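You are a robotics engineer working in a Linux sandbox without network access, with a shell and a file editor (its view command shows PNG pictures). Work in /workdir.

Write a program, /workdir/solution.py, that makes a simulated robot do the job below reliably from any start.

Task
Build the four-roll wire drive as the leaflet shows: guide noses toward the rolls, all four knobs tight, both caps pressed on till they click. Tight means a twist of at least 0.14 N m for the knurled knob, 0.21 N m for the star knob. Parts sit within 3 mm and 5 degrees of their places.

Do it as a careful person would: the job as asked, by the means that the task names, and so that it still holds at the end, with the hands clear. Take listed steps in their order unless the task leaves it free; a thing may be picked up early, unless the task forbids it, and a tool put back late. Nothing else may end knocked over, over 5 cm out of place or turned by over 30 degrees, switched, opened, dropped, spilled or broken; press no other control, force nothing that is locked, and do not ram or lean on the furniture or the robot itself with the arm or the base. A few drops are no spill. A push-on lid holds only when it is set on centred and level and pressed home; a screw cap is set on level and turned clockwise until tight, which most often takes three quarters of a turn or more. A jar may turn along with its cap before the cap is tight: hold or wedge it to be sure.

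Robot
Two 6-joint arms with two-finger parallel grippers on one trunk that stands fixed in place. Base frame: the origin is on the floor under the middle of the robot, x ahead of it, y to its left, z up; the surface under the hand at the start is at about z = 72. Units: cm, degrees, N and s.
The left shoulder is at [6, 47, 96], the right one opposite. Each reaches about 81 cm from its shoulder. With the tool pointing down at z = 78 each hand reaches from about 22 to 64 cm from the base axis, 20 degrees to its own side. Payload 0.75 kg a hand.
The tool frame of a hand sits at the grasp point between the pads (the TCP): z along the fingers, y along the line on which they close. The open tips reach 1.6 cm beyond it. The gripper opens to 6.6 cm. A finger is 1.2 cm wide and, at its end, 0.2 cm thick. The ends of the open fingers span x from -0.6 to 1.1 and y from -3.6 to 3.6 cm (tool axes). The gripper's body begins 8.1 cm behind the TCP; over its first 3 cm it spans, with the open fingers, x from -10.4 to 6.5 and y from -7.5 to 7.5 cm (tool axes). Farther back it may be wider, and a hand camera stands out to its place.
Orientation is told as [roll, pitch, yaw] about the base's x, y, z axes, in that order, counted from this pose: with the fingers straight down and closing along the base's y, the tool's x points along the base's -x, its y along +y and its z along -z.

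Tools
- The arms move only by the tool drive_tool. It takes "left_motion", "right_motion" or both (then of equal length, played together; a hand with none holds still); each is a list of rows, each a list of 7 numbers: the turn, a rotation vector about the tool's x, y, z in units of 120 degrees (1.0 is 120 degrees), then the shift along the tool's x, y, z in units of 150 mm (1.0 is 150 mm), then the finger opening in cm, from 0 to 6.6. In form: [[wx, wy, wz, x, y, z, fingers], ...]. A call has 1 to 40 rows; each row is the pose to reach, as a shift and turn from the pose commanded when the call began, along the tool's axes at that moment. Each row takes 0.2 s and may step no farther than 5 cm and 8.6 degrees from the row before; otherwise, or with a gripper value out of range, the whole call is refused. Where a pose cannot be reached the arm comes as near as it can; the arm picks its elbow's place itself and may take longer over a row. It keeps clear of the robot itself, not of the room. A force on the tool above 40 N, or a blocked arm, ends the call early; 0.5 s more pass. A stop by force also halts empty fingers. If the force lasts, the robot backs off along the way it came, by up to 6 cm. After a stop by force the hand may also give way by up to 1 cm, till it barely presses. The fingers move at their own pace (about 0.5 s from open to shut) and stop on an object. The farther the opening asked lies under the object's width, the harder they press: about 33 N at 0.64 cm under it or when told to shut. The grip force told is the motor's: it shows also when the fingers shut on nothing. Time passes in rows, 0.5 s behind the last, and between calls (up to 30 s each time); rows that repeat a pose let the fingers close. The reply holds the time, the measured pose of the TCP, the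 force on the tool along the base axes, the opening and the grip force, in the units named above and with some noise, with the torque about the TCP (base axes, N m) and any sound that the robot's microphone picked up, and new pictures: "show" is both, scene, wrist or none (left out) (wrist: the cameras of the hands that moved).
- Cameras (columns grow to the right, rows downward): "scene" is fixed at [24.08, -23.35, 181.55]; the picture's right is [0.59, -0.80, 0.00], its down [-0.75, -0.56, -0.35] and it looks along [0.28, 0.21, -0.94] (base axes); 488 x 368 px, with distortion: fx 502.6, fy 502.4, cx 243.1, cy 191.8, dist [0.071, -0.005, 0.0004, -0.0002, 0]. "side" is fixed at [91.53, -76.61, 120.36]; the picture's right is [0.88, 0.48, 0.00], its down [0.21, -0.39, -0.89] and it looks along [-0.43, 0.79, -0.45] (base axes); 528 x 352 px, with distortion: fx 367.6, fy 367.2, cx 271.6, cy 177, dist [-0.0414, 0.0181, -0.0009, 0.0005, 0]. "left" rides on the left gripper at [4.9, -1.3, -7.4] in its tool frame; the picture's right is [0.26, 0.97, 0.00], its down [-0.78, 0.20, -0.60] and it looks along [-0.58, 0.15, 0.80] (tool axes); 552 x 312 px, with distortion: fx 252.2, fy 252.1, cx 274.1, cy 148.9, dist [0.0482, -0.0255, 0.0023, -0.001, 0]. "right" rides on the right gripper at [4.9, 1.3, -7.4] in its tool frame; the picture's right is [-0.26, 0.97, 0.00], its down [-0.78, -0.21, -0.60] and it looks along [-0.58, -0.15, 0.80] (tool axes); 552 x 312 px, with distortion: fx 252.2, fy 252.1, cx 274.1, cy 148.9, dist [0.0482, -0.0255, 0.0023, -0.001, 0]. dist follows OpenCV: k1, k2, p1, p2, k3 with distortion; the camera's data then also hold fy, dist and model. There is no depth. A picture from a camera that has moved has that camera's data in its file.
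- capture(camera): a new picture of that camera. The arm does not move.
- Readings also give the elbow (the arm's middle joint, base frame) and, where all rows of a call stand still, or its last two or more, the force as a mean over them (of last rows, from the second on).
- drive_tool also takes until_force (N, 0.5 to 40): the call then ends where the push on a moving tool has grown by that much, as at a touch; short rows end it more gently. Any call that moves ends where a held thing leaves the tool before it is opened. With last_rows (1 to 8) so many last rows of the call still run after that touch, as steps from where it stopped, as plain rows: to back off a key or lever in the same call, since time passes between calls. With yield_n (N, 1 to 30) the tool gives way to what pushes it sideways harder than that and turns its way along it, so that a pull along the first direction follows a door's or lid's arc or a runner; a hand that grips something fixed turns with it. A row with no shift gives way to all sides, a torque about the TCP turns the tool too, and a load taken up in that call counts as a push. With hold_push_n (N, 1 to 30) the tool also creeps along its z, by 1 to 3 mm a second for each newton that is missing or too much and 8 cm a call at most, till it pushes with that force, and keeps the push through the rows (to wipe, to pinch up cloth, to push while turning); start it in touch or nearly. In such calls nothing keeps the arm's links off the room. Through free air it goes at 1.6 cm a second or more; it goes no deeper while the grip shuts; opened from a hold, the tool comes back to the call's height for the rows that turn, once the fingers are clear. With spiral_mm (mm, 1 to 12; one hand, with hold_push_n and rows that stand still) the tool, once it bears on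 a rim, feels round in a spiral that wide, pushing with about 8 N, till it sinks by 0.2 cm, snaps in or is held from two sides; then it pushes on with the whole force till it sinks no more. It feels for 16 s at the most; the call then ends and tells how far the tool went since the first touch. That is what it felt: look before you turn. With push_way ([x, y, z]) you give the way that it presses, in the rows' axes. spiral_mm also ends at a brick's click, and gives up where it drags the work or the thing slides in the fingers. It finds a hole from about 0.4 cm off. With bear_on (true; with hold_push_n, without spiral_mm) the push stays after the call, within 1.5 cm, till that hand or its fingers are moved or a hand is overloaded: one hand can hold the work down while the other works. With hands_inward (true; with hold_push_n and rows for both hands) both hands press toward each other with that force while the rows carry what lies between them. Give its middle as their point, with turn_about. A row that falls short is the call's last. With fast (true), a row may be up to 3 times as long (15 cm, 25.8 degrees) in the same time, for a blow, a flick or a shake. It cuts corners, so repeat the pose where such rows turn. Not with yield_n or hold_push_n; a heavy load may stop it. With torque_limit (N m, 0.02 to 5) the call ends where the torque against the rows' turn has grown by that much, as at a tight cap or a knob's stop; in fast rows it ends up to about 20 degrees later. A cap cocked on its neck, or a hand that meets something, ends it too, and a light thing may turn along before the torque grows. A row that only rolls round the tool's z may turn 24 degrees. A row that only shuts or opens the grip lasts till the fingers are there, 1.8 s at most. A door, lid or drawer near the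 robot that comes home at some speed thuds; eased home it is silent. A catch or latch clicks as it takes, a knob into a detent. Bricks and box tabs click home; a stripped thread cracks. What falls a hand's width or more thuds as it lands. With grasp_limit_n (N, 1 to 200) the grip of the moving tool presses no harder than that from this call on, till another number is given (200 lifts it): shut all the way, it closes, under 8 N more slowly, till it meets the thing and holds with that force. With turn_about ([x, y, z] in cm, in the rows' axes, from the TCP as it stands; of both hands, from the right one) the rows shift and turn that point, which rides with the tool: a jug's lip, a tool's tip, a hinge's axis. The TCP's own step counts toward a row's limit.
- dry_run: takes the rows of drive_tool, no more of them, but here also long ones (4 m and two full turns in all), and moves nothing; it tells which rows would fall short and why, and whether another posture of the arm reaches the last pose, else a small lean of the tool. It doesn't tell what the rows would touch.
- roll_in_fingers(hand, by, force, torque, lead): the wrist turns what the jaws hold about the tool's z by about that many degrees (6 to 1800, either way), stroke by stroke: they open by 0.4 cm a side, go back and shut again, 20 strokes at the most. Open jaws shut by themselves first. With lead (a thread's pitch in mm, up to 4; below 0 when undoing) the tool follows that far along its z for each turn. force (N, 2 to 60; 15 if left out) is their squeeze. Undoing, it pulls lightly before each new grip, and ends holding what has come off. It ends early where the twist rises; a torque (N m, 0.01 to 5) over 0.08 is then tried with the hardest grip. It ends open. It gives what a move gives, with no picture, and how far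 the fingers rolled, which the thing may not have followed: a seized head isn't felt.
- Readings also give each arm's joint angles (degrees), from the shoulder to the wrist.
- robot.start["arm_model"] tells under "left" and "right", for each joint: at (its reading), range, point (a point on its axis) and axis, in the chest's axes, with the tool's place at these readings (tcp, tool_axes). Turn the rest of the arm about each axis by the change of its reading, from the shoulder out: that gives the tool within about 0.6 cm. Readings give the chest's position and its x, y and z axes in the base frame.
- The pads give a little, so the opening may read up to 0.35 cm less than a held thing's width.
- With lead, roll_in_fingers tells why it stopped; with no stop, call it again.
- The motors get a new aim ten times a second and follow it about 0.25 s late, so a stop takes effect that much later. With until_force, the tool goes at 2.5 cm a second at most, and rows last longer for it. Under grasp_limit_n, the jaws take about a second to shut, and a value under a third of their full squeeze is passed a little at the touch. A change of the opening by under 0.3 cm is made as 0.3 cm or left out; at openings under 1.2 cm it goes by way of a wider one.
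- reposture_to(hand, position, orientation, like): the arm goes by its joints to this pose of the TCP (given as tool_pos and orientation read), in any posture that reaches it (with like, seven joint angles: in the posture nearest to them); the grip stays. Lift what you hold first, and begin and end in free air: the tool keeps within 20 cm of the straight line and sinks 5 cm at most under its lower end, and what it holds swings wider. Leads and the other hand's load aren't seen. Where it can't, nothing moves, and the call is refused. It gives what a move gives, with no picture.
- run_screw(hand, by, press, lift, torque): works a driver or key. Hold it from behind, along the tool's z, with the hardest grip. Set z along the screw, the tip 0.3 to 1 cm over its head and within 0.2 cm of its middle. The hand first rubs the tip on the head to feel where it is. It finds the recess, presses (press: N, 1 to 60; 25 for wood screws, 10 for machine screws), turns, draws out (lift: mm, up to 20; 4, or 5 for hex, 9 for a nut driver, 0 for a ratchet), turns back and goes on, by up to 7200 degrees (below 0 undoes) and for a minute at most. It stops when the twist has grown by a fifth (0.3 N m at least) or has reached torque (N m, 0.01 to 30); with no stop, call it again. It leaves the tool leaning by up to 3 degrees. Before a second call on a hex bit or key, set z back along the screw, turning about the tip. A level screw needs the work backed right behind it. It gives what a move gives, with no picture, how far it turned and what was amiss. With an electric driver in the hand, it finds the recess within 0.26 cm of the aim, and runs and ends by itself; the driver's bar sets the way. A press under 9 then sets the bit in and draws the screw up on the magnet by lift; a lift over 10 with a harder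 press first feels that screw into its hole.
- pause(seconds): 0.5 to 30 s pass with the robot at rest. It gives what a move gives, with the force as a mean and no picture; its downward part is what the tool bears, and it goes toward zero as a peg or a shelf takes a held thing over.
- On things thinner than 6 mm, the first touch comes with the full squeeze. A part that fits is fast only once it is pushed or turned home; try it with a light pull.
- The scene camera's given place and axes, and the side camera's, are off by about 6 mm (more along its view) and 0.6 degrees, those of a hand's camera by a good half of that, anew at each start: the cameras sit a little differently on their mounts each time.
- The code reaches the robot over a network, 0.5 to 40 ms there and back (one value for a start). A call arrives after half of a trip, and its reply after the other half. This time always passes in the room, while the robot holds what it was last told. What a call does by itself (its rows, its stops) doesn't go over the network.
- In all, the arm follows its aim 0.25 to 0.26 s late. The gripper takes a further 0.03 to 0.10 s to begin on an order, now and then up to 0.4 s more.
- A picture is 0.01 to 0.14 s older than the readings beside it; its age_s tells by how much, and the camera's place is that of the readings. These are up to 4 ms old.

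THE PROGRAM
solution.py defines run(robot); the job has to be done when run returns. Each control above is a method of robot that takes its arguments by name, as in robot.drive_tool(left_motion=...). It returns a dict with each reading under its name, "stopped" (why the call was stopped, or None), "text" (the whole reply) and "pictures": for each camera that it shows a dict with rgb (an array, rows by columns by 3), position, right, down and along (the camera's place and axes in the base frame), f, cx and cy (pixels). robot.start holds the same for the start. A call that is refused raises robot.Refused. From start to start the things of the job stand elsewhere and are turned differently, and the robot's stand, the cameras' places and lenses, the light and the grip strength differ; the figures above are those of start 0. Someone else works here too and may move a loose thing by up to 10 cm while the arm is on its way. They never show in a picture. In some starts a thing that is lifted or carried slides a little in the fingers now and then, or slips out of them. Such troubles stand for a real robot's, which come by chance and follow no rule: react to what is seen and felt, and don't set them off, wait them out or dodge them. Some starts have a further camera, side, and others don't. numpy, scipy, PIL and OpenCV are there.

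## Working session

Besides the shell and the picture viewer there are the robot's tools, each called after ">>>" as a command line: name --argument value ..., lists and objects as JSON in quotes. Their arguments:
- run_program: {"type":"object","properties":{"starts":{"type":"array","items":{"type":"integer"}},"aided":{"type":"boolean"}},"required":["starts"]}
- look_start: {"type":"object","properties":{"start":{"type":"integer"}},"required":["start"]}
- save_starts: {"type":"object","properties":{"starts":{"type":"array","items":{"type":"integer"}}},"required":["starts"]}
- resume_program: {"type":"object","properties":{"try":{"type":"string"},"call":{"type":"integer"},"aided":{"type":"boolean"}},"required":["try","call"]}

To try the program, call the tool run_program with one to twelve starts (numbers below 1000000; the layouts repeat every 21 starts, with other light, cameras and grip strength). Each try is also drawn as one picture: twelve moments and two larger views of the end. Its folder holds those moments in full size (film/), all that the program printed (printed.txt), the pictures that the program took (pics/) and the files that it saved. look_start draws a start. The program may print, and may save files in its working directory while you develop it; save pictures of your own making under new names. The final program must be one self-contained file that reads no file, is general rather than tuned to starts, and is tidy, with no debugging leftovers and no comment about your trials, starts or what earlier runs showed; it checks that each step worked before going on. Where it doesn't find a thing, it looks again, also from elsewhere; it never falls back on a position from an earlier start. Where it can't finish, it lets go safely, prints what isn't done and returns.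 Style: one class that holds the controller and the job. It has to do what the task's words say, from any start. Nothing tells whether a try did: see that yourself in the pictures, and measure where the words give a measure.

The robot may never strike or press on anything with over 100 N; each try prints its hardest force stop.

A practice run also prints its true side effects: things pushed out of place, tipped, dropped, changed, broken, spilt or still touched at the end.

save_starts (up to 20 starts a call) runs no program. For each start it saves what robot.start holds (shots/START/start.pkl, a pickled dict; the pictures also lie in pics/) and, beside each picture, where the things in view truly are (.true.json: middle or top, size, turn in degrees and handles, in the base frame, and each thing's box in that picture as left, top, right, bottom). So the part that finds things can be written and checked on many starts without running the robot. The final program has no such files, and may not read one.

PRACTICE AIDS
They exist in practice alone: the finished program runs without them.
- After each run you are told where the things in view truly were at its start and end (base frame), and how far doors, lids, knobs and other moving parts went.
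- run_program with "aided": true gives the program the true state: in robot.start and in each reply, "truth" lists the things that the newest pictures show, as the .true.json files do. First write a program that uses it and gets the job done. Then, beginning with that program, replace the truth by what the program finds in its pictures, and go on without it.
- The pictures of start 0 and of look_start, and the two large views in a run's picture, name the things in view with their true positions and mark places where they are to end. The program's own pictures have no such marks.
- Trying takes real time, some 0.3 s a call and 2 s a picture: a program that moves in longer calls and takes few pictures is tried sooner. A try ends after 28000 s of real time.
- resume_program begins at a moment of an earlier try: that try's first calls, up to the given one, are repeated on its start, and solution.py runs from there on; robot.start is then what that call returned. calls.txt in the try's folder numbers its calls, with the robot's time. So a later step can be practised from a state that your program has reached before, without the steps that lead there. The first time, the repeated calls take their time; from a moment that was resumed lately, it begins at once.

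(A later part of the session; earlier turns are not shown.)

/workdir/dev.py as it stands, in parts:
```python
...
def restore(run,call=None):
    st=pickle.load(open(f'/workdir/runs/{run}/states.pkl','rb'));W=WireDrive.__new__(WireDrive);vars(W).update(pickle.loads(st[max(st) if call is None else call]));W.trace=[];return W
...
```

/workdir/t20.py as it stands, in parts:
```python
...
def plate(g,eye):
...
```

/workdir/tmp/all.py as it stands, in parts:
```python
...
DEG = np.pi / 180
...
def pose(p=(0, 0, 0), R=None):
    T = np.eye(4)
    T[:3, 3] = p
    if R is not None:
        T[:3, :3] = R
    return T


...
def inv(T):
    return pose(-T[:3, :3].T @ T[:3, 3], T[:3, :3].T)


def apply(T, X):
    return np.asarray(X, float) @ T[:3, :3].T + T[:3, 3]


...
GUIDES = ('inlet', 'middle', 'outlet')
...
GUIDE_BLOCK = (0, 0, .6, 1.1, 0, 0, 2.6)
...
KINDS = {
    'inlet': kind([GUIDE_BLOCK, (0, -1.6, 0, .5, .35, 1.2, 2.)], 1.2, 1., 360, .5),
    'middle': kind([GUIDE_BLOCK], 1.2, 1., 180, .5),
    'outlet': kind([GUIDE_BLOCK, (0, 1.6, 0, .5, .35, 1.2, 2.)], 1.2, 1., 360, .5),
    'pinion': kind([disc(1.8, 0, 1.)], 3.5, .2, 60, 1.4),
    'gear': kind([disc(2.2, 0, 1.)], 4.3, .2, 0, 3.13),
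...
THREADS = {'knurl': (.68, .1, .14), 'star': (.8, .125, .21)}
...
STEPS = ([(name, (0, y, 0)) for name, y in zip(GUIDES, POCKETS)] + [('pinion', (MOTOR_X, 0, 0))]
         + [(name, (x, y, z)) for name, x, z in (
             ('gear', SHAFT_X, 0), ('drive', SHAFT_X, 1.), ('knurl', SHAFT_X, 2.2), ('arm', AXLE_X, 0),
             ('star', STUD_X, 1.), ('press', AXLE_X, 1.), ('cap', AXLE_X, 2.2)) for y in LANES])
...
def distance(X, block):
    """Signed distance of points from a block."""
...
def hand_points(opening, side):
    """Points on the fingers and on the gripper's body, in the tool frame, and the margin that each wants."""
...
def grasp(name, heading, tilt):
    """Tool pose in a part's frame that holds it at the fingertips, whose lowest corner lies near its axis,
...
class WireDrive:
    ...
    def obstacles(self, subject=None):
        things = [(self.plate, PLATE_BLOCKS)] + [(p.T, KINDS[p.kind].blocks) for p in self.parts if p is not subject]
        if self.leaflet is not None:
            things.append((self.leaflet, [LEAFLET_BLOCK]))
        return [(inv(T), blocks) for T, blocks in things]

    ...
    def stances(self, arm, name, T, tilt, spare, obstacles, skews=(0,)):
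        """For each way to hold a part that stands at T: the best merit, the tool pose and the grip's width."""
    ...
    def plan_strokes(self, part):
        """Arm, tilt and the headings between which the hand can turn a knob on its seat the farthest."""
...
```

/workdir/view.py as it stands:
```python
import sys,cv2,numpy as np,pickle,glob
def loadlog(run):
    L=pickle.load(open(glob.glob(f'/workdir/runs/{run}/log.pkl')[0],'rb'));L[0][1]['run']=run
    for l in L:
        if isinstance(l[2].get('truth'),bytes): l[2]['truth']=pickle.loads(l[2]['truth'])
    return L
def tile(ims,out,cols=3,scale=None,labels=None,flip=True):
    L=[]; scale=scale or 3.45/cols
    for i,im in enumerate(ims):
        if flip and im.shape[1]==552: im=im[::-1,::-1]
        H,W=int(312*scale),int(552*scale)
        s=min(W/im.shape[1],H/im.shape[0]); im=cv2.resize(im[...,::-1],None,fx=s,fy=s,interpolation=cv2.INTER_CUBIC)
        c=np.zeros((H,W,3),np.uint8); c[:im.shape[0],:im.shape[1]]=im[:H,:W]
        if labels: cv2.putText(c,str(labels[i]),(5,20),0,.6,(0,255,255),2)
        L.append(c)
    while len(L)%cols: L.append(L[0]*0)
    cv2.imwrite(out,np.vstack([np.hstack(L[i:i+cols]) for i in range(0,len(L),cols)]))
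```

```bash
cd /workdir; cat src/c_shape.py
```

```text
# ---------------------------------------------------------------- shapes
# Plate frame: on its top face at the middle pocket, x away from the robot. A part's frame lies at the
# middle of its underside (under the axle for a pressure arm), turned like the plate when assembled.
# A block is an upright box with rounded corners: x, y, half length, half width, radius, bottom, top.

PLATE_HEIGHT = 5.42
PLATE_OUTLINE = rectangle(9.44, 10.44, x=2.01)
POCKETS = (8., 0., -8.)
LANES = (3.6, -3.6)
MOTOR_X, SHAFT_X, AXLE_X, PIN_X, STUD_X = -3.744, -2., 2.06, 5.62, 8.82
POSTS = [(x, y, r, z0, z1) for y in LANES for x, r, z0, z1 in (
    (SHAFT_X, .5, 0, 2.22), (SHAFT_X, .27, 2.22, 3.13), (PIN_X, .3, 0, 1.36), (STUD_X, .35, 0, 2.1))]
FACES = ((0, -1), (1, -1), (0, 1), (1, 1))


def disc(r, z0, z1, x=0., y=0.):
    return x, y, 0, 0, r, z0, z1


PLATE_BLOCKS = ([(2, 0, 9.5, 10.5, 0, -PLATE_HEIGHT, 0), (2, 0, 9.5, 11.5, 0, -PLATE_HEIGHT, .2 - PLATE_HEIGHT),
                 disc(.47, 0, 1.4, MOTOR_X)] + [(0, y, .92, 1.44, 0, 0, .5) for y in POCKETS]
                + [disc(r, z0, z1, x, y) for x, y, r, z0, z1 in POSTS])
LEAFLET_BLOCK, LEAFLET_LEAN = (6, 0, 6, 21.3, 0, 0, 30), 30 * DEG
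GUIDES = ('inlet', 'middle', 'outlet')
NOSE = {'inlet': -1, 'middle': 0, 'outlet': 1}
GUIDE_BLOCK = (0, 0, .6, 1.1, 0, 0, 2.6)


def kind(blocks, width, low, period, entry):
    """width: across the grip; low: how far above the underside the fingertips stay; period: of its symmetry;
    entry: how far above its seat it first meets its post or pocket."""
    return SimpleNamespace(blocks=blocks, width=width, low=low, period=period * DEG, entry=entry,
                           height=max(block[6] for block in blocks))


KINDS = {
    'inlet': kind([GUIDE_BLOCK, (0, -1.6, 0, .5, .35, 1.2, 2.)], 1.2, 1., 360, .5),
    'middle': kind([GUIDE_BLOCK], 1.2, 1., 180, .5),
    'outlet': kind([GUIDE_BLOCK, (0, 1.6, 0, .5, .35, 1.2, 2.)], 1.2, 1., 360, .5),
    'pinion': kind([disc(1.8, 0, 1.)], 3.5, .2, 60, 1.4),
    'gear': kind([disc(2.2, 0, 1.)], 4.3, .2, 0, 3.13),
    'drive': kind([disc(2., 0, 1.2)], 4., .25, 0, 2.13),
    'knurl': kind([disc(1.3, 0, 1.4)], 2.6, .3, 0, .93),
    'arm': kind([(3.44, 0, 4.55, 1.1, 0, 0, 1.), disc(.5, 1., 2.1), disc(.35, 2.1, 3.)], 1., 1.2, 360, 2.1),
    'star': kind([disc(1.65, .9, 2.), disc(.95, 0, .9)], 3.2, .8, 0, 1.1),
    'press': kind([disc(2., 0, 1.2)], 4., .25, 0, 2.),
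    'cap': kind([disc(.9, 0, 1.4)], 1.8, .3, 0, .8)}

NAMES = {'inlet': 'inlet guide', 'middle': 'middle guide', 'outlet': 'outlet guide', 'pinion': 'motor pinion',
         'gear': 'drive gear', 'drive': 'drive roll', 'knurl': 'knurled knob', 'arm': 'pressure arm',
         'star': 'star knob', 'press': 'pressure roll', 'cap': 'axle cap'}

# Knobs: the height at which one rests on its thread, the pitch, and the twist that counts as tight.
THREADS = {'knurl': (.68, .1, .14), 'star': (.8, .125, .21)}
CAP_REST = .2

# The leaflet's steps in their order: the part and its place on the plate.
STEPS = ([(name, (0, y, 0)) for name, y in zip(GUIDES, POCKETS)] + [('pinion', (MOTOR_X, 0, 0))]
         + [(name, (x, y, z)) for name, x, z in (
             ('gear', SHAFT_X, 0), ('drive', SHAFT_X, 1.), ('knurl', SHAFT_X, 2.2), ('arm', AXLE_X, 0),
             ('star', STUD_X, 1.), ('press', AXLE_X, 1.), ('cap', AXLE_X, 2.2)) for y in LANES])


def block_planes(block, T, grow=0.):
    x, y, a, b, r, z0, z1 = block
    outline = rectangle(a + r, b + r, x, y) if a + b else circle(r, 12, x, y)
    return prism(outline, z0, z1, -grow) @ inv(T)


def corners(block):
    x, y, a, b, r, z0, z1 = block
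    outline = rectangle(a + r, b + r, x, y) if a + b else circle(r, 20, x, y)
    return np.array([(*point, z) for point in outline for z in (z0, z1)])


def hull_of(name, T):
    return apply(T, np.vstack([corners(block) for block in KINDS[name].blocks]))


def middle_of(name, T):
    return apply(T, corners(KINDS[name].blocks[0]).mean(0))


def turned(name, T, angle):
    """A part's pose after a turn about the upright through its middle."""
    return flat(*middle_of(name, T), angle) @ pose(-middle_of(name, T)) @ T


def grounded(name, T):
    """A part's pose, raised or lowered till it touches the table."""
    return lifted(T, TABLE - hull_of(name, T)[:, 2].min())


def rests(name):
    """The ways in which a part can lie on the table, as far as they look different; the first is upright."""
    tips = {'cap': (0, 90, 180), 'star': (0, 54, 90, 180), 'arm': (0, 90, -90), 'middle': (0, 90, 180),
            'inlet': (0, -90, 180, 47, 149), 'outlet': (0, 90, 180, -47, -149)}.get(name, (0, 90))
    sides = (90, -90)[:(name in GUIDES) + abs(NOSE.get(name, 0))]
    return [about(0, tip * DEG) for tip in tips] + [about(1, side * DEG) for side in sides]


def unspun(name, T):
    """The pose of a round part that lies on its side, spun about its axis so that its y points upward."""
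    return T @ flat(0, 0, 0, -np.arctan2(T[2, 0], T[2, 1])) if KINDS[name].period < 2 and abs(T[2, 2]) < .999 else T


def at_rest(name, T):
    """A pose tipped about its origin into the nearest way to lie."""
    T = unspun(name, T) if abs(T[2, 2]) < .9 else T
    R = max(rests(name), key=lambda R: R[2] @ T[2, :3])
    return flat(*T[:3, 3], yaw_of(T[:3, :3] @ R.T)) @ pose(R=R)


def upright(T):
    return T[2, 2] > .9


def rest_poses(name, place, fallen):
    """Poses of a part with its middle over a place on the table, at all turns: upright or, if fallen, any way."""
    for R in rests(name) if fallen else [np.eye(3)]:
        period = KINDS[name].period if abs(R[2, 2]) > .99 else 2 * np.pi
        T = grounded(name, pose(place - middle_of(name, pose(R=R)), R))
        yield from (turned(name, T, turn) for turn in np.arange(0, period if period > 2 else .1, 12 * DEG))


def distance(X, block):
    """Signed distance of points from a block."""
    x, y, a, b, r, z0, z1 = block
    u, v = np.abs(X[..., 0] - x) - a, np.abs(X[..., 1] - y) - b
    side = np.hypot(u.clip(0), v.clip(0)) + np.minimum(np.maximum(u, v), 0) - r
    over = np.maximum(z0 - X[..., 2], X[..., 2] - z1)
    return np.hypot(side.clip(0), over.clip(0)) + np.minimum(np.maximum(side, over), 0)


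PLATE_SOLIDS = ([prism(PLATE_OUTLINE, -.92, -.11), prism(circle(.47, 6, MOTOR_X), 0, 1.336, .02)]
                + [prism(circle(r, 16, x, y), z0, z1, .02) for x, y, r, z0, z1 in POSTS]
                + [prism(wall, 0, .51, .04) for y in POCKETS for sign in (-1, 1)
                   for wall in (rectangle(.142, 1.44, sign * .782, y), rectangle(.925, .152, 0, y + sign * 1.288))])


def plate_model(eye):
    E = []
    for i, (axis, sign) in enumerate(FACES):
        a, b = PLATE_OUTLINE[i - 1], PLATE_OUTLINE[i]
        z = -.875 if (eye[axis] - a[axis]) * sign > 0 else -.09
        E.append(line((*a, z), (*b, z), 14))
    for y in POCKETS:
        outer, inner = rectangle(.925, 1.44, y=y), rectangle(.64, 1.135, y=y)
        for i, (axis, sign) in enumerate(FACES):
            facing = (eye[axis] - outer[i, axis]) * sign / np.linalg.norm(eye - (0, y, 0))
            if abs(facing) > .25:
                wall = outer if facing > 0 else inner
                E += [line((*wall[i - 1], z), (*wall[i], z), 4 - i % 2, dark) for z, dark in ((0, UP), (.51, -UP))]
    for x, y, r, z0, z1 in POSTS:
        near, plain = np.arctan2(eye[1] - y, eye[0] - x), int(x != STUD_X)
        E.append(flanks(r, z0, z1, 4, eye, x, y))
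        if z0 == 0:
            E.append(arc(r, 0, 3, near, 1, x, y, up=plain))
        E.append(arc(r, z1 - .03, 3, near, 1, x, y, up=-1) if r > .4 else
                 arc(r - .07, z1, 3, near + np.pi, .9, x, y, up=plain))
    foot, top = circle(.47, 6, MOTOR_X), circle(.345, 6, MOTOR_X)
    for i in range(6):
        E += [line((*foot[i - 1], 0), (*foot[i], 0), 1), line((*top[i - 1], 1.39), (*top[i], 1.39), 1),
              line((*foot[i], 0), (*foot[i], 1.29), 3)]
    return np.vstack(E), PLATE_SOLIDS


def box_edges(eye, outline, z0, z1, counts):
    facing = [(eye[axis] - outline[i, axis]) * sign / np.linalg.norm(eye - (*outline[i], z1))
              for i, (axis, sign) in enumerate(FACES)]
    E = []
    for i in range(4):
        E += [line((*outline[i - 1], z), (*outline[i], z), counts[i % 2])
              for z, open_face in ((z1, eye[2] > z1), (z0, eye[2] < z0)) if open_face or facing[i] > .12]
        if max(facing[i], facing[(i + 1) % 4]) > .12:
            E.append(line((*outline[i], z0), (*outline[i], z1), counts[2]))
    return E


def polygon(outline, z, n=1, inward=0):
    return np.vstack([line((*a, z), (*b, z), n, (*(-inward * (a + b)), 0))
                      for a, b in zip(np.roll(outline, 1, 0), outline)])


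def part_edges(name, eye):
    near, solids = np.arctan2(eye[1], eye[0]), []
    if eye[2] < KINDS[name].height and name not in GUIDES + ('arm',):  # from the side or from below
        E = []
        for *_, r, z0, z1 in KINDS[name].blocks:
            E += [flanks(r, z0, z1, 5, eye), arc(r, z1 - .1, 12, near, 1.3),
                  arc(r, z0, 28) if eye[2] < z0 else arc(r, z0, 12, near, 1.3)]
            solids.append(prism(circle(r), z0, z1, .15))
    elif name in ('pinion', 'gear'):
        r, bore = (1.8, polygon(circle(.478, 6), .97, 4, 1)) if name == 'pinion' else (2.2, arc(.517, .97, 24, out=-1))
        E = [bore, flanks(r + .08, 0, .97, 5, eye)]
        if np.linalg.norm(eye) > 14:  # from here on the teeth blur into a rim
            E += [arc(r, .97, 20, near + np.pi, 1.5), arc(r, 0, 16, near, 1.3)]
    elif name == 'drive':
        E = [arc(.517, 1.19, 20, out=-1), arc(1.677, 1.19, 32, out=-1), arc(1.935, 1.19, 24),
             arc(2.01, .04, 12, near, 1.3), flanks(2., 0, 1.19, 4, eye)]
    elif name == 'press':
        E = [arc(.517, 1.17, 24, out=-1), arc(1.94, 1.17, 36), arc(1.99, .02, 10, near, 1.2),
             flanks(1.95, 0, 1.17, 3, eye)]
    elif name == 'knurl':
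        E = [arc(.312, 1.38, 16, out=-1), arc(1.21, 1.38, 28), arc(1.25, 0, 12, near, 1.2),
             flanks(1.3, 0, 1.38, 4, eye)]
    elif name == 'cap':
        E = [arc(.897, 1.22, 12, near, 1.6), arc(.897, 1.22, 8, near + np.pi, 1.2), arc(.895, .01, 12, near, 1.3),
             flanks(.895, 0, 1.22, 5, eye)]
    elif name == 'star':
        lobes = circle(1, 48) * (1.579 + .115 * np.cos(np.arange(48) * np.pi / 4))[:, None]
        under = polygon(lobes, .9)
        E = [arc(.387, 2., 14, out=-1), arc(.56, 2., 20, out=1), polygon(lobes, 1.91), arc(.936, 0, 6, near, 1),
             under[under[:, :2] @ (np.cos(near), np.sin(near)) > .5]]
        solids = [prism(circle(1.48), .9, 1.8, .1)]
    elif name == 'arm':
        E = box_edges(eye, rectangle(4.53, 1.085, 3.44), 0, .99, (4, 12, 1))
        E += [arc(.345, .99, 12, x=PIN_X - AXLE_X, out=-1), arc(.446, .99, 12, x=STUD_X - AXLE_X, out=-1),
              flanks(.49, .99, 2.09, 4, eye), arc(.49, .99, 6, near, 1.2), flanks(.354, 2.09, 2.84, 3, eye),
              arc(.284, 2.94, 4, near + np.pi, 1)]
        solids = [prism(circle(.49), .99, 2.09), prism(circle(.354), 2.09, 2.94)]
    else:
        outline, nose = rectangle(.59, 1.1), NOSE[name]
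        E, solids = box_edges(eye, outline, .01, 2.55, (7, 4, 7)), [prism(outline, 0, 2.55, .05)]
        end = np.sign(eye[1])
        if end != nose and abs(eye[1]) - 1.1 > .4 * np.linalg.norm(eye) and np.linalg.norm(eye) < 14:
            E.append(arc(.1, 1.1 * end, 8, y=1.6, out=-1)[:, [0, 2, 1, 3, 5, 4, 6, 8, 7]])  # the wire's hole
        if nose:
            across = np.cross((0, 1, 0), eye - (0, 0, 1.6))
            across /= np.linalg.norm(across)
            E += [line((0, nose * 1.1, 1.6) + side * .5 * across, (0, nose * 2.4, 1.6) + side * .21 * across, 6)
                  for side in (-1, 1)]
    return np.vstack(E), solids


def part_model(name, shaded=True):
    """A part's edges by the eye's place; unshaded, they do not tell which side is the darker."""
    def model(eye):
        E, solids = part_edges(name, eye)
        return E * np.repeat((1, 1, shaded), 3), solids
    return model


# Cross-sections of a finger along the tool's z: z, far x, near x, inner y, outer y (from the pad's plane).
FINGER = np.array([[1.6, -.19, .77, 0, .32], [-1.7, -1.33, 1.47, .28, 1.64],
                   [-4.3, -2.7, 2.9, .5, 3.2], [-8., -2.9, 2.9, .5, 4.2]])
PAD = np.array([.29, 0, 1.32])  # a point between the pads, close to their tips


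def finger_model(opening):
    E = []
    for side in (-1, 1):
        for a, b, n, dark in (((-.189, -.005, 1.6), (-1.915, .454, -3.4), 14, (1, 1, 0)),
                              ((-.189, -.005, 1.6), (.772, -.005, 1.6), 6, (0, 1, 0)),
                              ((.772, .339, 1.6), (1.468, 1.642, -1.7), 14, (-1, -1, 0))):
            a, b = np.add([a, b], (0, opening / 2, 0)) * (1, side, 1)
            E.append(line(a, b, n, np.multiply(dark, (1, side, 1))))
    return lambda eye: (np.vstack(E), [])


def finger_hulls(opening, grow=0.):
    """Corner points of the convex pieces of both fingers, in the tool frame."""
    return [np.array([(x, side * (opening / 2 + y), z + grow) for z, far, near, inner, outer in FINGER[i:i + 2]
                      for x in (far - grow, near + grow) for y in (inner + .1 - grow, outer + grow)])
            for side in (-1, 1) for i in range(2)]


def hand_points(opening, side):
    """Points on the fingers and on the gripper's body, in the tool frame, and the margin that each wants."""
    fingers = []
    for z in (1.6, 1.2, .7, .1, -.7, -1.7, -3, -4.3, -6):
        far, near, inner, outer = (np.interp(-z, -FINGER[:, 0], column) for column in FINGER[:, 1:].T)
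        fingers += [(x, s * (opening / 2 + y), z) for x in np.linspace(far, near, 4) for y in (inner, outer)
                    for s in (-1, 1)]
    body = [np.stack(np.meshgrid(*ticks), -1).reshape(-1, 3) for ticks in (
        ((-3, 0, 3), np.linspace(-7.5, 7.5, 9), (-8.1, -11)),
        ((-10.4, -8, -5.5), (-2.5, 0, 2.5), (-8.1, -11)),
        ((3.8, 6.5), np.array([-1.5, 0, 1.5]) - 1.3 * side, (-6.7, -8.5, -11)),
        ((-3.5, 3.5), (-3.5, 0, 3.5), (-14, -18, -22)))]
    points = np.vstack([fingers, *body])
    return points, np.interp(-points[:, 2], (-1.6, 8), (0, .5))


def grasp(name, heading, tilt):
    """Tool pose in a part's frame that holds it at the fingertips, whose lowest corner lies near its axis,
    and the width between the pads. A guide may also be taken from end to end."""
    R, behind = hand_axes(heading, tilt), np.interp(tilt / DEG, (0, 15, 30, 48), (.48, .25, .05, -.15))
    if name == 'star':  # it may lie at the end of the reach
        behind += np.interp(tilt / DEG, (36, 45), (0, .35))
    corner = np.array([-behind * np.cos(heading), -behind * np.sin(heading), KINDS[name].low])
    width = KINDS[name].width
    if name in GUIDES and abs(np.cos(heading)) > .7:
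        corner[1] += .65 * NOSE[name]
        width = 2.2 + 1.3 * abs(NOSE[name])
    return pose(corner - R @ (FINGER[0, 2], 0, FINGER[0, 0]), R), width


def tipping_grasps(name, T, tilt):
    """Tool poses, with their widths, that hold a fallen part by a near-level axis, about which it can be tipped."""
    shape = KINDS[name]
    holds = [(about(2, spin * DEG)[:, 0], (0, 0, shape.low + .5), shape.width)
             for spin in ((0,) if name in GUIDES else range(0, 180, 15))]
    holds.append((UP, (0, 0, shape.height / 2), shape.height))
    if name in GUIDES:
        holds.append(((0, 1, 0), (0, .65 * NOSE[name], shape.low + .5), 2.2 + 1.3 * abs(NOSE[name])))
    elif name == 'arm':
        holds.append((UP, middle_of(name, np.eye(4)), 1.))
    for axis, point, width in holds:
        for x, y, z in (T[:3, :3] @ axis, -T[:3, :3] @ axis):
            if abs(z) < (.3 if name in GUIDES else .2):
                R = hand_axes(np.arctan2(-x, y), tilt)
                yield pose(apply(T, point) - R @ (PAD + (.15 * np.sign(tilt), 0, 0)), R), width


def headroom(part, tool):
    """How far the fingertips have to rise from a grasp to be level with the part's top."""
    tips = apply(tool, [(x, 0, FINGER[0, 0]) for x in FINGER[0, 1:3]])
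    return hull_of(part.kind, part.T)[:, 2].max() - tips[:, 2].min()
```

```bash
cd /workdir; cat t105.py; echo ------; cat t106.py; echo ------; cat t107.py; echo -----; cat ed1.py; echo ----; cat mk.py; echo ----; cat strip.py; echo ---; cat chk.py; ls runs | tail -30
```

```text
import sys
from dev import *
def rows_of(run,L,W,i):
    k=L[i][1];name=[a for a in k if 'motion' in a][0].split('_')[0];arm=getattr(W,name);W.set_calibration(L[i][3]['cal'])
    origin=forward(arm,L[i][3]['cmd'][arm.side<0]);out=[]
    for r in k[name+'_motion']:
        T=origin@step(np.r_[r[3:6]*15,r[:3]*120*DEG]);q=inverse(arm,T);out.append((q,tool_at(arm,q+W.sag(arm,q))))
    return arm,out
if __name__=='__main__':
    run=sys.argv[1];L=loadlog(run);W=restore(run)
    for i in map(int,sys.argv[2:]):
        arm,out=rows_of(run,L,W,i);h=L[i][3]['held'][arm.side<0]
        for q,T in out[::2]:
            H=hull_of(h[0],T@h[1]) if h else T[None,:3,3];print(i,q/DEG,T[:3,3],'low',H[H[:,2].argmin()],'tilt %.0f'%(np.arccos((T@h[1])[2,2])/DEG))
------
import sys
from dev import *
run=sys.argv[1];L=loadlog(run);W=restore(run);a,b=map(int,sys.argv[2:4]);arm=getattr(W,sys.argv[4]);W.set_calibration(L[a][3]['cal'])
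G=W.plate
for i in range(a,b+1):
    o=L[i][2]
    if arm.name+'_width' not in o: continue
    T=tool_at(arm,inverse(arm,read_pose(o,arm.name)));w=o[arm.name+'_width'];P,m=hand_points(w,arm.side);X=apply(inv(G)@T,P);d=distance(X,GUIDE_BLOCK);j=d.argmin()
    print(i,L[i][3]['note'],w,apply(inv(G),T[:3,3]),'heading %.0f tilt %.0f'%(heading_of(T)/DEG,np.arccos(-T[2,2])/DEG),'d %.2f'%d[j],X[j],P[j],[(t['centre'],t['tilt']) for t in o['truth'] if 'middle' in t['name']])
------
import sys,dev
from dev import *
import multiprocessing as mp
dev.say=lambda *a:None
def one(run):
    L=loadlog(run);out=[]
    calls=[i for i in range(100,len(L)) if any(k in('left','right') for k in (L[i][2].get('pictures') or {})) and L[i][3]['note'].startswith(('release',))]
    for i in calls[::2]+calls[1::4]:
        W=at_call(run,L,i);v=W.anchor(views_at(W,L,[i])[0])
        for p in W.parts:
            if p.placed and p.kind in GUIDES:
                f=W.find_part(p,[v],6);tilt=[t['tilt'] for t in L[i][2]['truth'] if KIND[t['name']]==p.kind]
                out.append((GUIDES.index(p.kind),f.share,f.count,np.abs(gap(p.T,f.T)[:3]).max(),np.linalg.norm(v.T[:3,3]-p.T[:3,3]),tilt[0] if tilt else -1,i))
    return np.array(out)
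if __name__=='__main__':
    runs=['033_start%d'%s for s in (64,66,67,68,70,71,74,75)]
    with mp.Pool(2) as P: R=P.map(one,runs,1)
    for run,A in zip(runs,R):
        ok=(A[:,1]>.56)&(A[:,3]<.3);s=''
        for g in range(3):
            m=(A[:,0]==g)&(A[:,2]>=20)&(A[:,5]>=0)&(A[:,5]<4);s+=' %s %d/%d (%.2f)'%(GUIDES[g],ok[m].sum(),m.sum(),np.median(A[m,1]))
        print(run,s)
        m=(A[:,5]>4)&(A[:,2]>0)
        if m.any(): print(A[m][:,1:])
-----
import re
def sub(f,a,b):
    s=open(f).read();assert s.count(a)==1,(f,a,s.count(a));open(f,'w').write(s.replace(a,b))
def between(f,a,b,new):
    s=open(f).read();i=s.index(a);j=s.index(b,i);open(f,'w').write(s[:i]+new+s[j:])
----
import sys,glob,pickle,base64,zlib
# mk.py experiment.py [run call]
s=''.join(open(f).read() for f in sorted(glob.glob('src/[a-x]_*.py')))+'\n'+open(sys.argv[1]).read()
if len(sys.argv)>2:
    st=pickle.load(open(f'runs/{sys.argv[2]}/states.pkl','rb'));s+='\nSTATE=%r\n'%base64.b64encode(zlib.compress(st[int(sys.argv[3])])).decode()+'CALL0=%s\n'%sys.argv[-1]
open('solution.py','w').write(s);compile(s,'solution.py','exec')
----
import ast,glob,sys
s=''.join(open(f).read() for f in sorted(glob.glob('src/[a-w]_*.py')))
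drop=set()
for n in ast.walk(ast.parse(s)):
    if isinstance(n,ast.Expr) and isinstance(n.value,ast.Call) and getattr(n.value.func,'id','')=='say' or isinstance(n,ast.Assign) and getattr(n.targets[0],'attr','')=='stage':
        drop|=set(range(n.lineno,n.end_lineno+1))
s=''.join(l for i,l in enumerate(s.splitlines(True),1) if i not in drop).rstrip('\n')+'\n\n\ndef run(robot):\n    WireDrive(robot).build()\n'
compile(s,'final','exec');open(sys.argv[1],'w').write(s)
print(len(s.splitlines()),'lines; long:',[i for i,l in enumerate(s.splitlines(),1) if len(l)>120])
---
import sys,glob,os
from dev import *
# chk.py run-prefix : end state against the goal, from the logged truth
for d in sorted(glob.glob(f'runs/{sys.argv[1]}_*'),key=lambda s:int(s.split('start')[1])):
    run=os.path.basename(d);L=loadlog(run);tr=[e[2]['truth'] for e in L if e[2].get('truth')][-1];y0=5.5 if restore(run).plate[1,3]>0 else -4.5;bad=[]
    for t in tr:
        k=KIND[t['name']];T=truepose(t);e=min((np.array(s)+(54,y0,77.46)-T[:3,3] for n,s in STEPS if n==k),key=np.linalg.norm);a=wrap(yaw_of(T),KINDS[k].period)/DEG if KINDS[k].period>2 else 0
        if (np.abs(e).max()>.2 or abs(a)>3 or t['tilt']>2) and T[2,3]>75: bad.append(f"{k} {e} yaw {a:.0f} tilt {t['tilt']}")
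        elif T[2,3]<75: bad.append(k[:3]+('' if t['tilt']<3 else ' tilt %d'%t['tilt']))
    print(run,len(tr),'; '.join(bad))
029_start48
029_start49
029_start50
029_start51
030_start49
031_start52
031_start53
031_start54
031_start55
031_start56
031_start57
031_start58
031_start59
031_start60
031_start61
031_start62
031_start63
032_start61
033_start64
033_start65
033_start66
033_start67
033_start68
033_start69
033_start70
033_start71
033_start72
033_start73
033_start74
033_start75
```

```bash
cd /workdir; sed -n 60,202p src/b_vis.py; grep -n "def fit_resting" -A22 src/d_spot.py; grep -n "def fit_stray" -B32 -A50 src/d_spot.py
```

```text
def rectangle(a, b, x=0., y=0.):
    return np.array([[x - a, y - b], [x + a, y - b], [x + a, y + b], [x - a, y + b]])


def prism(outline, z0, z1, shrink=.03):
    e = np.roll(outline, -1, 0) - outline
    n = np.c_[e[:, 1], -e[:, 0]] / np.linalg.norm(e, axis=1)[:, None]
    sides = np.c_[n, np.zeros(len(n)), shrink - (n * outline).sum(1)]
    return np.vstack([sides, [0, 0, 1, shrink - z1], [0, 0, -1, z0 + shrink]])


def line(a, b, n, dark=(0, 0, 0)):
    a, b = np.array(a, float), np.array(b, float)
    t = (.1 + .8 * (np.arange(n) + .5) / n)[:, None]
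    return np.c_[a + (b - a) * t, np.tile(np.r_[(b - a) / np.linalg.norm(b - a), dark], (n, 1))]


def arc(r, z, n, middle=0., half=np.pi, x=0., y=0., out=0, up=0):
    a = middle + half * (2 * (np.arange(n) + .5) / n - 1)
    c, s, o = np.cos(a), np.sin(a), np.ones(n)
    return np.c_[x + r * c, y + r * s, z * o, -s, c, 0 * o, out * c, out * s, up * o]


def flanks(r, z0, z1, n, eye, x=0., y=0., out=0):
    """The two outlines of an upright cylinder."""
    a = np.arctan2(eye[1] - y, eye[0] - x)
    h = np.arccos(min(1, r / np.hypot(eye[0] - x, eye[1] - y)))
    ways = [np.array([np.cos(b), np.sin(b), 0]) for b in (a - h, a + h)]
    return np.vstack([line((x, y, z0) + r * w, (x, y, z1) + r * w, n, out * w) for w in ways])


def visible_edges(view, model, T):
    """Model edges that the view can see, in the model's frame."""
    eye = apply(inv(T), view.T[:3, 3])
    E, solids = model(eye)
    X = apply(T, E[:, :3])
    return E[in_frame(view, X) & ~hidden(E[:, :3], eye, solids) & ~hidden(X, view.T[:3, 3], view.blockers)]


def edge_pixels(view, E, T):
    u = project(view, apply(T, E[:, :3]))
    t = project(view, apply(T, E[:, :3] + .01 * E[:, 3:6])) - u
    t /= np.linalg.norm(t, axis=1)[:, None] + 1e-12
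    return u, t, np.c_[t[:, 1], -t[:, 0]]


def match_edges(view, E, T, reach):
    """For each model edge: the nearest picture edge across it, the normal, and whether there is one."""
    u, t, n = edge_pixels(view, E, T)
    s = np.arange(-reach - 1, reach + 1.01, .5)
    P = sum(sample(view.light, u[:, None] + n[:, None] * s[:, None] + t[:, None] * k) for k in (-1, 0, 1)) / 3
    d, s = P[:, 2:] - P[:, :-2], s[1:-1]
    g = np.linalg.norm(d, axis=2)
    contrast = (g / (np.linalg.norm(P[:, 1:-1], axis=2) + .04))[:, 1:-1]
    darker = ((project(view, apply(T, E[:, :3] + .01 * E[:, 6:9])) - u) * n).sum(1)
    crest = (g[:, 1:-1] >= g[:, 2:]) & (g[:, 1:-1] > g[:, :-2]) & (contrast > .026)
    crest &= d[:, 1:-1].sum(2) * np.sign(darker)[:, None] <= 0
    score = np.where(crest, np.sqrt(contrast) * np.exp(-.5 * (s[1:-1] / (.6 * reach)) ** 2), 0)
    i, k, found = score.argmax(1) + 1, np.arange(len(u)), score.max(1) > 0
    a, b, c = g[k, i - 1], g[k, i], g[k, i + 1]
    offset = s[i] + .25 * (a - c) / np.minimum(a - 2 * b + c, -1e-9)
    return u + n * (offset * found)[:, None], n, found


def fit_pose(views, model, T, sigma, reaches=(4, 3, 2), prior=None):
    """Pose that puts a model's edges on those of the pictures. The prior's spread is given along the model's axes,
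    or as a matrix whose columns are its independent errors."""
    prior, weight = T if prior is None else prior, np.linalg.inv(np.diag(sigma) if np.ndim(sigma) == 1 else sigma)
    nudges = [step(k * 1e-4) for k in np.eye(6)]
    fit = SimpleNamespace(T=T, share=0., overall=0., count=0, rows=np.zeros((1, 7)))
    for reach in reaches:
        matches = [(v, E, *match_edges(v, E, T, reach))
                   for v in views for E in [visible_edges(v, model, T)] if len(E)]
        if not matches:
            return fit
        found = np.hstack([m[4] for m in matches])
        blur = np.hstack([14 / ((apply(T, E[:, :3]) - v.T[:3, 3]) @ v.T[:3, 2]) for v, E, *_ in matches]).clip(1)
        for _ in range(3):
            across = [np.hstack([((project(v, apply(M, E[:, :3])) - u) * n).sum(1) for v, E, u, n, _ in matches])
                      for M in [T] + [T @ N for N in nudges]]
            e, J = -across[0], (np.array(across[1:]) - across[0]).T / 1e-4
            w = np.sqrt(found / (1 + (e / blur / (.25 * reach)) ** 2)) / (.5 * blur)
            A = np.vstack([J * w[:, None], weight])
            d = np.linalg.lstsq(A, np.r_[e * w, weight @ gap(T, prior)], rcond=None)[0]
            T, e = T @ step(d), e - J @ d
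    good = np.split(found & (np.abs(e) < .9 * blur), np.cumsum([len(m[1]) for m in matches])[:-1])
    return SimpleNamespace(T=T, share=min((g.sum() + 1) / (len(g) + 2) for g in good), count=len(e),
                           overall=sum(map(np.sum, good)) / (len(e) + 20), rows=np.c_[J, e] * w[:, None])


def edge_field(view):
    """Edge directions of a picture as doubled angles, weighted by a saturating strength."""
    if not hasattr(view, 'field'):
        image = cv2.GaussianBlur(view.rgb, (0, 0), 1.)
        scale = 8 * (np.linalg.norm(image, axis=2, keepdims=True) + 40)
        gx, gy = cv2.Sobel(image, cv2.CV_32F, 1, 0) / scale, cv2.Sobel(image, cv2.CV_32F, 0, 1) / scale
        xx, xy, yy = (gx * gx).sum(2), (gx * gy).sum(2), (gy * gy).sum(2)
        m = np.sqrt(xx + yy) + 1e-6
        view.field = np.dstack([xx - yy, 2 * xy]) * (view.free / (m + .02) / m)[..., None].astype(np.float32)
    return view.field


def shift_scores(view, E, T, reach):
    """How well the model's edges lie on picture edges, for each shift of the picture within the reach."""
    u, _, n = edge_pixels(view, E, T)
    field = np.pad(edge_field(view), ((reach, reach), (reach, reach), (0, 0)))
    w = 2 * reach + 1
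    score = np.zeros((w, w), np.float32)
    for (x, y), (nx, ny) in zip(np.round(u).astype(int), n):
        score += field[y:y + w, x:x + w] @ np.float32([nx * nx - ny * ny, 2 * nx * ny])
    return score / (len(u) + 10)


def peak(image):
    return np.array(np.unravel_index(image.argmax(), image.shape)[::-1])


def search_pose(view, model, guesses, reach):
    """The guessed poses, each swung about the camera onto the picture's edges, best first."""
    eye, ranked = view.T[:3, 3], []
    for T in guesses:
        E = visible_edges(view, model, T)
        if len(E) >= 10:
            scores, u = shift_scores(view, E, T, reach), project(view, apply(T, E[:, :3])).mean(0)
            swing = step(np.r_[eye, np.cross(*rays(view, [u, u + peak(scores) - reach]))]) @ pose(-eye)
            ranked.append((scores.max(), swing @ T))
    return [T for _, T in sorted(ranked, key=lambda entry: -entry[0])]


def best_fit(fits):
    return max(fits, key=lambda fit: fit.share, default=SimpleNamespace(T=np.eye(4), share=0., count=0))


def condense(fit, errors):
    """A fit as seven-column rows [A | b] with cost |A d - b|, loosened by the model's own errors (columns)."""
    rows = np.linalg.qr(fit.rows, mode='r')[:6]
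    A = rows[:, :6] @ errors
    return np.linalg.solve(np.linalg.cholesky(np.eye(len(rows)) + A @ A.T), rows)


def spread(shift, turn):
    return np.r_[np.broadcast_to(shift, 3), np.broadcast_to(turn, 3) * DEG]
109:def fit_resting(views, name, T, give, reaches, prior=None):
110-    """Fit a part that lies still: its place, its turn and, within `give`, its height."""
111-    errors = np.kron(np.eye(2), T[:3, :3].T) * spread((1, 1, give), (.4, .4, 8))
112-    fit = fit_pose(views, part_model(name, T[2, 3] < TABLE + PLATE_HEIGHT - 1), T, errors, reaches, prior)
113-    fit.T = at_rest(name, fit.T)
114-    return fit
115-
116-
117-def laid_down(view, name, T):
118-    """A part's pose, moved along the line of sight till it rests on the table."""
119-    T = at_rest(name, T)
120-    return pose(on_level(view, project(view, T[:3, 3]), grounded(name, T)[2, 3])[0], T[:3, :3])
121-
122-
123-def weigh_pose(view, name, T):
124-    """Fit of a fallen part near a guessed pose, with a score from its edges, its colour, its hole and its nose."""
125-    start = (search_pose(view, part_model(name), [T], 34) + [T])[0]
126-    fit = fit_resting([view], name, laid_down(view, name, start), .3, (5, 3, 2))
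127-    fit.like = likeness(view, name, fit.T)[0]
128-    fit.score = fit.share + .8 * fit.like + .25 * hole_sign(view, name, fit.T)
129-    fit.score += .12 * nose_sign(view, fit.T, NOSE[name]) if NOSE.get(name) else 0
130-    return fit
131-
151-            found.append(max(options, key=lambda option: option[0]))
152-    return found
153-
154-
155-def any_poses(name, place):
156-    """Poses of a part with its middle at a place, turned every way in which it may have come to lie."""
157-    if KINDS[name].period < 2:
158-        turns = [about(2, yaw) @ about(0, tip * DEG) @ about(2, spin * DEG)
159-                 for tip in range(0, 181 if name in ('cap', 'star') else 91, 15)
160-                 for yaw in np.linspace(0, 2 * np.pi, int(24 * np.sin(tip * DEG)) + 1, endpoint=False)
161-                 for spin in ((0, 20, 40) if name == 'star' else (0,))]
162-    else:
163-        leaning = [R for tip in np.arange(0, 360, 30) if tip % 90
164-                   for R in (about(0, tip * DEG), about(1, tip * DEG), about(0, 90 * DEG) @ about(2, tip * DEG))]
165-        turns = [about(2, yaw * DEG) @ R for R in rests(name) + leaning for yaw in range(0, 360, 12)]
166-    return [pose(place - middle_of(name, pose(R=R)), R) for R in turns]
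167-
168-
169-def search_space(views, name, place, span, obstacles):
170-    """The poses of a part in the free space around a place that lay most of its edges on those of all views."""
171-    X, reach, ranked = place + (np.indices((31,) * 3).reshape(3, -1).T / 15 - 1) * span, int(20 * span), []
172-    room = np.min([distance(apply(frame, X), blocks[0]) for frame, blocks in obstacles] + [X[:, 2] - TABLE], 0)
173-    X = X[room >= min(room.max(), .35)]
174-    shifts = [np.round(project(view, X) - project(view, place)).clip(-reach, reach).astype(int).T + reach
175-              for view in views]
176-    for T in any_poses(name, place):
177-        total = sum(shift_scores(view, visible_edges(view, part_model(name, False), T), T, reach)[y, x]
178-                    for view, (x, y) in zip(views, shifts))
179-        ranked.append((total.max(), pose(X[total.argmax()] - place) @ T))
180-    return [T for _, T in sorted(ranked, key=lambda entry: -entry[0])[:8]]
181-
182-
183:def fit_stray(views, name, places, obstacles):
184-    """Fit a part that lies in any way near one of the places, on or against other things."""
185-    starts = []
186-    for place in places:
187-        starts += search_space(views, name, place, 2.5, obstacles)
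188-        starts += search_space(views, name, middle_of(name, starts[-8]), 1.2, obstacles)
189-    fits = [fit_pose(views, part_model(name, False), T, spread(.5, 12), (6, 4, 3, 2)) for T in starts]
190-    fit = max(fits, key=lambda fit: fit.overall + .1 * np.mean([hole_sign(view, name, fit.T) for view in views]))
191-    fit.T = unspun(name, fit.T)
192-    return fit
193-
194-
195-def changes(before, after):
196-    """The middle pixels of the patches in which two pictures of a fixed camera differ, the strongest first."""
197-    a, b = (np.log(cv2.GaussianBlur(view.rgb, (0, 0), 1) + 8) for view in (before, after))
198-    change = cv2.GaussianBlur(np.linalg.norm(b - a - np.median(b - a, (0, 1)), axis=2), (0, 0), 2)
199-    while change.max() > .25:
200-        labels = cv2.connectedComponents(np.uint8(change > .4 * change.max()))[1]
201-        patch = labels == labels.flat[change.argmax()]
202-        yield np.argwhere(patch).mean(0)[::-1]
203-        change[grown(patch, 5)] = 0
204-
205-
206-def find_leaflet(views):
207-    """Pose of the leaning leaflet: the plane on which the views agree, and its stretch with the most print."""
208-    details = [np.tanh(8 * (cv2.GaussianBlur(grey, (0, 0), 1.5) - cv2.GaussianBlur(grey, (0, 0), 4)))
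209-               for view in views for grey in [np.log(view.rgb.mean(2) + 8)]]
210-    y, z = np.meshgrid(np.arange(-50, 50, .5), np.arange(2, 18, .5))
211-
212-    def agreement(x, yaw):
213-        T = flat(x, 0, TABLE, yaw * DEG) @ pose(R=about(1, LEAFLET_LEAN))
214-        X = apply(T, np.dstack([0 * y, y, z]))
215-        seen = np.array([in_frame(v, X) * sample(np.float32(v.free), project(v, X), cv2.INTER_NEAREST) for v in views])
216-        g, n = seen * [sample(d, project(v, X), cv2.INTER_LINEAR) for d, v in zip(details, views)], seen.sum(0)
217-        columns = ((g.sum(0) ** 2 - (g * g).sum(0)) / np.maximum(n * (n - 1), 6)).mean(0)
218-        stretches = np.convolve(columns, np.ones(85) / 85, 'same')
219-        return stretches.max(), x, yaw, T @ pose((0, y[0, stretches.argmax()], 0))
220-
221-    best = max(agreement(x, yaw) for x in range(64, 82) for yaw in range(-15, 16, 5))
222-    best = max(agreement(best[1] + x, best[2] + yaw) for x in (-.5, 0, .5) for yaw in (-3, -1.5, 0, 1.5, 3))
223-    say('leaflet', best[:3], best[3][:2, 3])
224-    return best[3] if best[0] > .06 else None
```

```bash
cd /workdir; cat dev.py; cat exp35.py; cat full.py; cat lint.py
```

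```text
import glob
open('/workdir/tmp/all.py','w').write(''.join(open(f).read() for f in sorted(glob.glob('/workdir/src/[a-x]_*.py'))))
exec(compile(open('/workdir/tmp/all.py').read(),'/workdir/tmp/all.py','exec'))
from view import *
def restore(run,call=None):
    st=pickle.load(open(f'/workdir/runs/{run}/states.pkl','rb'));W=WireDrive.__new__(WireDrive);vars(W).update(pickle.loads(st[max(st) if call is None else call]));W.trace=[];return W
def getview(W,L,i,name=None):
    o=L[i][2];name=name or [k for k in o['pictures'] if k in('left','right')][0];a=getattr(W,name)
    j=i
    while name+'_width' not in L[j][2]: j-=1
    if 'rgb' not in o['pictures'][name]: o=dict(o,pictures={name:dict(o['pictures'][name],rgb=cv2.imread(f'/workdir/runs/{L[0][1]["run"]}/my/{i:03d}_{name}.png')[...,::-1])})
    a.width=L[j][2][name+'_width'];a.part=None;return W.look(a,o['pictures'][name])
def draw(v,items,s=3,crop=None):
    im=cv2.resize(v.rgb.astype(np.uint8),None,fx=s,fy=s,interpolation=cv2.INTER_CUBIC)
    for model,T,col in items:
        E=visible_edges(v,model,T)
        if not len(E): continue
        u,t,n=edge_pixels(v,E,T)
        for a,b in zip(u,t):
            a=(a+.5)*s-.5;cv2.line(im,tuple(((a-b*2)*16).astype(int).tolist()),tuple(((a+b*2)*16).astype(int).tolist()),col,1,cv2.LINE_AA,4)
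    if crop is not None:
        c=(project(v,crop[0])*s).astype(int);r=crop[1];im=np.pad(im,((r,r),(r,r),(0,0)));c=np.clip(c,0,v.size*s).astype(int);im=im[c[1]:c[1]+2*r,c[0]:c[0]+2*r]
    return np.ascontiguousarray(im[::-1,::-1])
def grid(ims,cols,out='/workdir/tmp/a.png',labels=None):
    ims=[im.copy() for im in ims]
    for i,im in enumerate(ims):
        if labels: cv2.putText(im,str(labels[i]),(5,20),0,.6,(255,255,0),2)
    while len(ims)%cols: ims.append(ims[0]*0)
    cv2.imwrite(out,np.vstack([np.hstack(ims[i:i+cols]) for i in range(0,len(ims),cols)])[...,::-1])
def at_call(run,L,i):
    """state as it was right after the picture call i, before evaluation as far as logged"""
    st=pickle.load(open(f'/workdir/runs/{run}/states.pkl','rb'));W=WireDrive.__new__(WireDrive);vars(W).update(pickle.loads(st[max(k for k in st if k<i)]));W.reply={}
    for a in W.arms:
        j=i
        while a.name+'_width' not in L[j][2]: j-=1
        a.q=inverse(a,read_pose(L[j][2],a.name));a.width=L[j][2][a.name+'_width']
        if a.part: a.part.T=W.tool(a)@a.held
    return W
def pic(L,i):
    o=L[i][2];name=[k for k in o['pictures'] if k in('left','right')][0];p=o['pictures'][name]
    return name,p if 'rgb' in p else dict(p,rgb=cv2.imread(f'/workdir/runs/{L[0][1]["run"]}/my/{i:03d}_{name}.png')[...,::-1])
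def views_at(W,L,calls): return [W.look(getattr(W,n),p) for n,p in (pic(L,i) for i in calls)]
def experiment(R,W):
    W.rescue('middle',[np.array([51.8,-4.5,78.5]),np.array([51.4,-4.9,80.4])]);W.last_places=[]
    say('RESULT',W.mount('middle',(0,0,0)))
    W.withdraw()
import ast,sys,builtins,symtable
s=open(sys.argv[1] if len(sys.argv)>1 else 'solution.py').read();t=symtable.symtable(s,'s','exec');G={x.get_name() for x in t.get_symbols() if x.is_assigned() or x.is_imported() or x.is_namespace()}|set(dir(builtins))
def walk(t):
    for x in t.get_symbols():
        if x.is_global() and x.is_referenced() and x.get_name() not in G: print('undefined',x.get_name(),'in',t.get_name())
    for c in t.get_children(): walk(c)
walk(t)
A=ast.parse(s);C=[n for n in A.body if isinstance(n,ast.ClassDef) and n.name=='WireDrive'][0];M={n.name:n for n in C.body if isinstance(n,ast.FunctionDef)}
st={n.attr for n in ast.walk(C) if isinstance(n,ast.Attribute) and isinstance(n.ctx,ast.Store)}
for n in ast.walk(C):
    if isinstance(n,ast.Attribute) and isinstance(n.value,ast.Name) and n.value.id=='self' and n.attr not in M and n.attr not in st: print('no attr',n.attr,n.lineno)
    if isinstance(n,ast.Call) and isinstance(n.func,ast.Attribute) and getattr(n.func.value,'id','')=='self' and n.func.attr in M:
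        f=M[n.func.attr];k=len(f.args.args)-(not f.decorator_list);lo=k-len(f.args.defaults)
        if not any(isinstance(a,ast.Starred) for a in n.args) and not lo<=len(n.args)+len([w for w in n.keywords if w.arg in [a.arg for a in f.args.args]])<=k: print('args',n.func.attr,n.lineno)
used={n.id for n in ast.walk(A) if isinstance(n,ast.Name) and isinstance(n.ctx,ast.Load)}|{n.attr for n in ast.walk(A) if isinstance(n,ast.Attribute)}
print('unused',[x for x in list(M)+[x.get_name() for x in t.get_symbols() if x.is_assigned() or x.is_imported()] if x not in used])
```

```bash
cd /workdir; cp -r src old/src_033; cat > t108.py <<'EOF'
import sys,dev
from dev import *
dev.say=lambda *a:None
import multiprocessing as mp
def one(run):
    W=restore(run);W.parts=[];out=[]
    for a in W.arms: a.part=None
    for name,slot in STEPS:
        goal=W.plate@pose(slot);obs=W.obstacles();best=[]
        for arm in W.arms:
            for tilt in np.arange(0,55,6)*DEG:
                for way,(m,tool,width,_) in W.stances(arm,name,goal,tilt,.5,obs).items():
                    P=apply(tool,hand_points(width+.85,arm.side)[0]);d=min([distance(apply(inv(p.T),P),GUIDE_BLOCK).min() for p in W.parts if p.kind in GUIDES],default=9)
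                    best.append((m-.25*abs(tilt-12*DEG),m,arm.name[0],tilt/DEG,d))
        b=max(best);p=SimpleNamespace(kind=name,T=goal,placed=True);W.parts.append(p)
        s='%-7s %5.1f merit %.2f %s tilt %2.0f d %.2f n>0 %d'%(name,slot[1],*b[1:],sum(x[1]>0 for x in best))
        if name in THREADS:
            st=W.plan_strokes(p);ds=[]
            for h in np.linspace(-1,1,9)*st.half+st.middle:
                P=apply(pose(goal[:3,3])@grasp(name,h,st.tilt)[0],hand_points(KINDS[name].width+1,st.arm.side)[0]);ds.append(min(distance(apply(inv(q.T),P),GUIDE_BLOCK).min() for q in W.parts if q.kind in GUIDES))
            s+='  strokes %s tilt %.0f half %.0f worth %.2f d %.2f'%(st.arm.name[0],st.tilt/DEG,st.half/DEG,st.worth,min(ds))
        out.append(s)
    return run+' plate y %.1f\n'%W.plate[1,3]+'\n'.join(out[3:])
if __name__=='__main__':
    with mp.Pool(2) as P: print('\n'.join(P.map(one,sys.argv[1:],1)))
EOF
python - <<'EOF'
from dev import *
for s in range(64,76): print(s, restore('033_start%d'%s).plate[:3,3], end=' | ')
EOF
echo; python t108.py 033_start70 033_start66
```

```text
64 [54.45 -5.02 77.42] | 65 [54.08 -4.93 77.42] | 66 [54.58  5.75 77.42] | 67 [54.00 -4.50 77.42] | 68 [53.65 -4.31 77.42] | 69 [55.27 -4.36 77.42] | 70 [53.47 -3.97 77.42] | 71 [54.19 -4.05 77.42] | 72 [54.25 -4.53 77.42] | 73 [53.57 -4.37 77.42] | 74 [54.48 -4.42 77.42] | 75 [53.88 -4.33 77.42] | 
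033_start70 plate y -4.0
pinion    0.0 merit 0.99 r tilt 12 d 2.55 n>0 76
gear      3.6 merit 0.94 r tilt 24 d 0.33 n>0 13
gear     -3.6 merit 1.00 r tilt 12 d 1.33 n>0 11
drive     3.6 merit 0.99 r tilt 24 d 0.77 n>0 13
drive    -3.6 merit 1.00 r tilt 12 d 1.23 n>0 13
knurl     3.6 merit 1.00 l tilt 24 d 1.27 n>0 13  strokes r tilt 36 half 55 worth 1.37 d 0.61
knurl    -3.6 merit 1.00 r tilt 12 d 1.44 n>0 13  strokes r tilt 6 half 55 worth 1.44 d 0.64
arm       3.6 merit 0.85 r tilt 36 d 1.03 n>0 41
arm      -3.6 merit 1.00 r tilt 18 d 1.11 n>0 69
star      3.6 merit 0.77 r tilt 48 d 0.50 n>0 5  strokes r tilt 48 half 18 worth 0.69 d 0.50
star     -3.6 merit 1.00 r tilt 30 d 3.52 n>0 5  strokes r tilt 42 half 42 worth 1.12 d 1.53
press     3.6 merit 0.72 r tilt 30 d 0.35 n>0 7
press    -3.6 merit 0.99 r tilt 18 d 0.46 n>0 7
cap       3.6 merit 1.00 l tilt 30 d 1.21 n>0 10
cap      -3.6 merit 1.00 r tilt 18 d 1.13 n>0 10
033_start66 plate y 5.8
pinion    0.0 merit 0.99 l tilt 12 d 2.55 n>0 71
gear      3.6 merit 0.99 l tilt 12 d 1.36 n>0 9
gear     -3.6 merit 0.98 l tilt 24 d 0.33 n>0 12
drive     3.6 merit 1.00 l tilt 12 d 0.39 n>0 11
drive    -3.6 merit 0.99 l tilt 24 d 0.44 n>0 13
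knurl     3.6 merit 1.00 l tilt 12 d 1.38 n>0 12  strokes l tilt 6 half 55 worth 1.44 d 0.65
knurl    -3.6 merit 1.00 l tilt 24 d 0.67 n>0 13  strokes l tilt 36 half 55 worth 1.37 d 0.60
arm       3.6 merit 1.00 l tilt 18 d 1.11 n>0 68
arm      -3.6 merit 0.89 l tilt 30 d 0.76 n>0 32
star      3.6 merit 0.99 l tilt 30 d 3.52 n>0 5  strokes l tilt 42 half 42 worth 1.12 d 1.53
star     -3.6 merit 0.91 l tilt 48 d 0.50 n>0 3  strokes l tilt 45 half 18 worth 0.70 d 1.02
press     3.6 merit 0.99 l tilt 18 d 0.47 n>0 7
press    -3.6 merit 0.71 l tilt 30 d 0.36 n>0 6
cap       3.6 merit 1.00 l tilt 18 d 1.15 n>0 8
cap      -3.6 merit 1.00 l tilt 30 d 1.87 n>0 9
```

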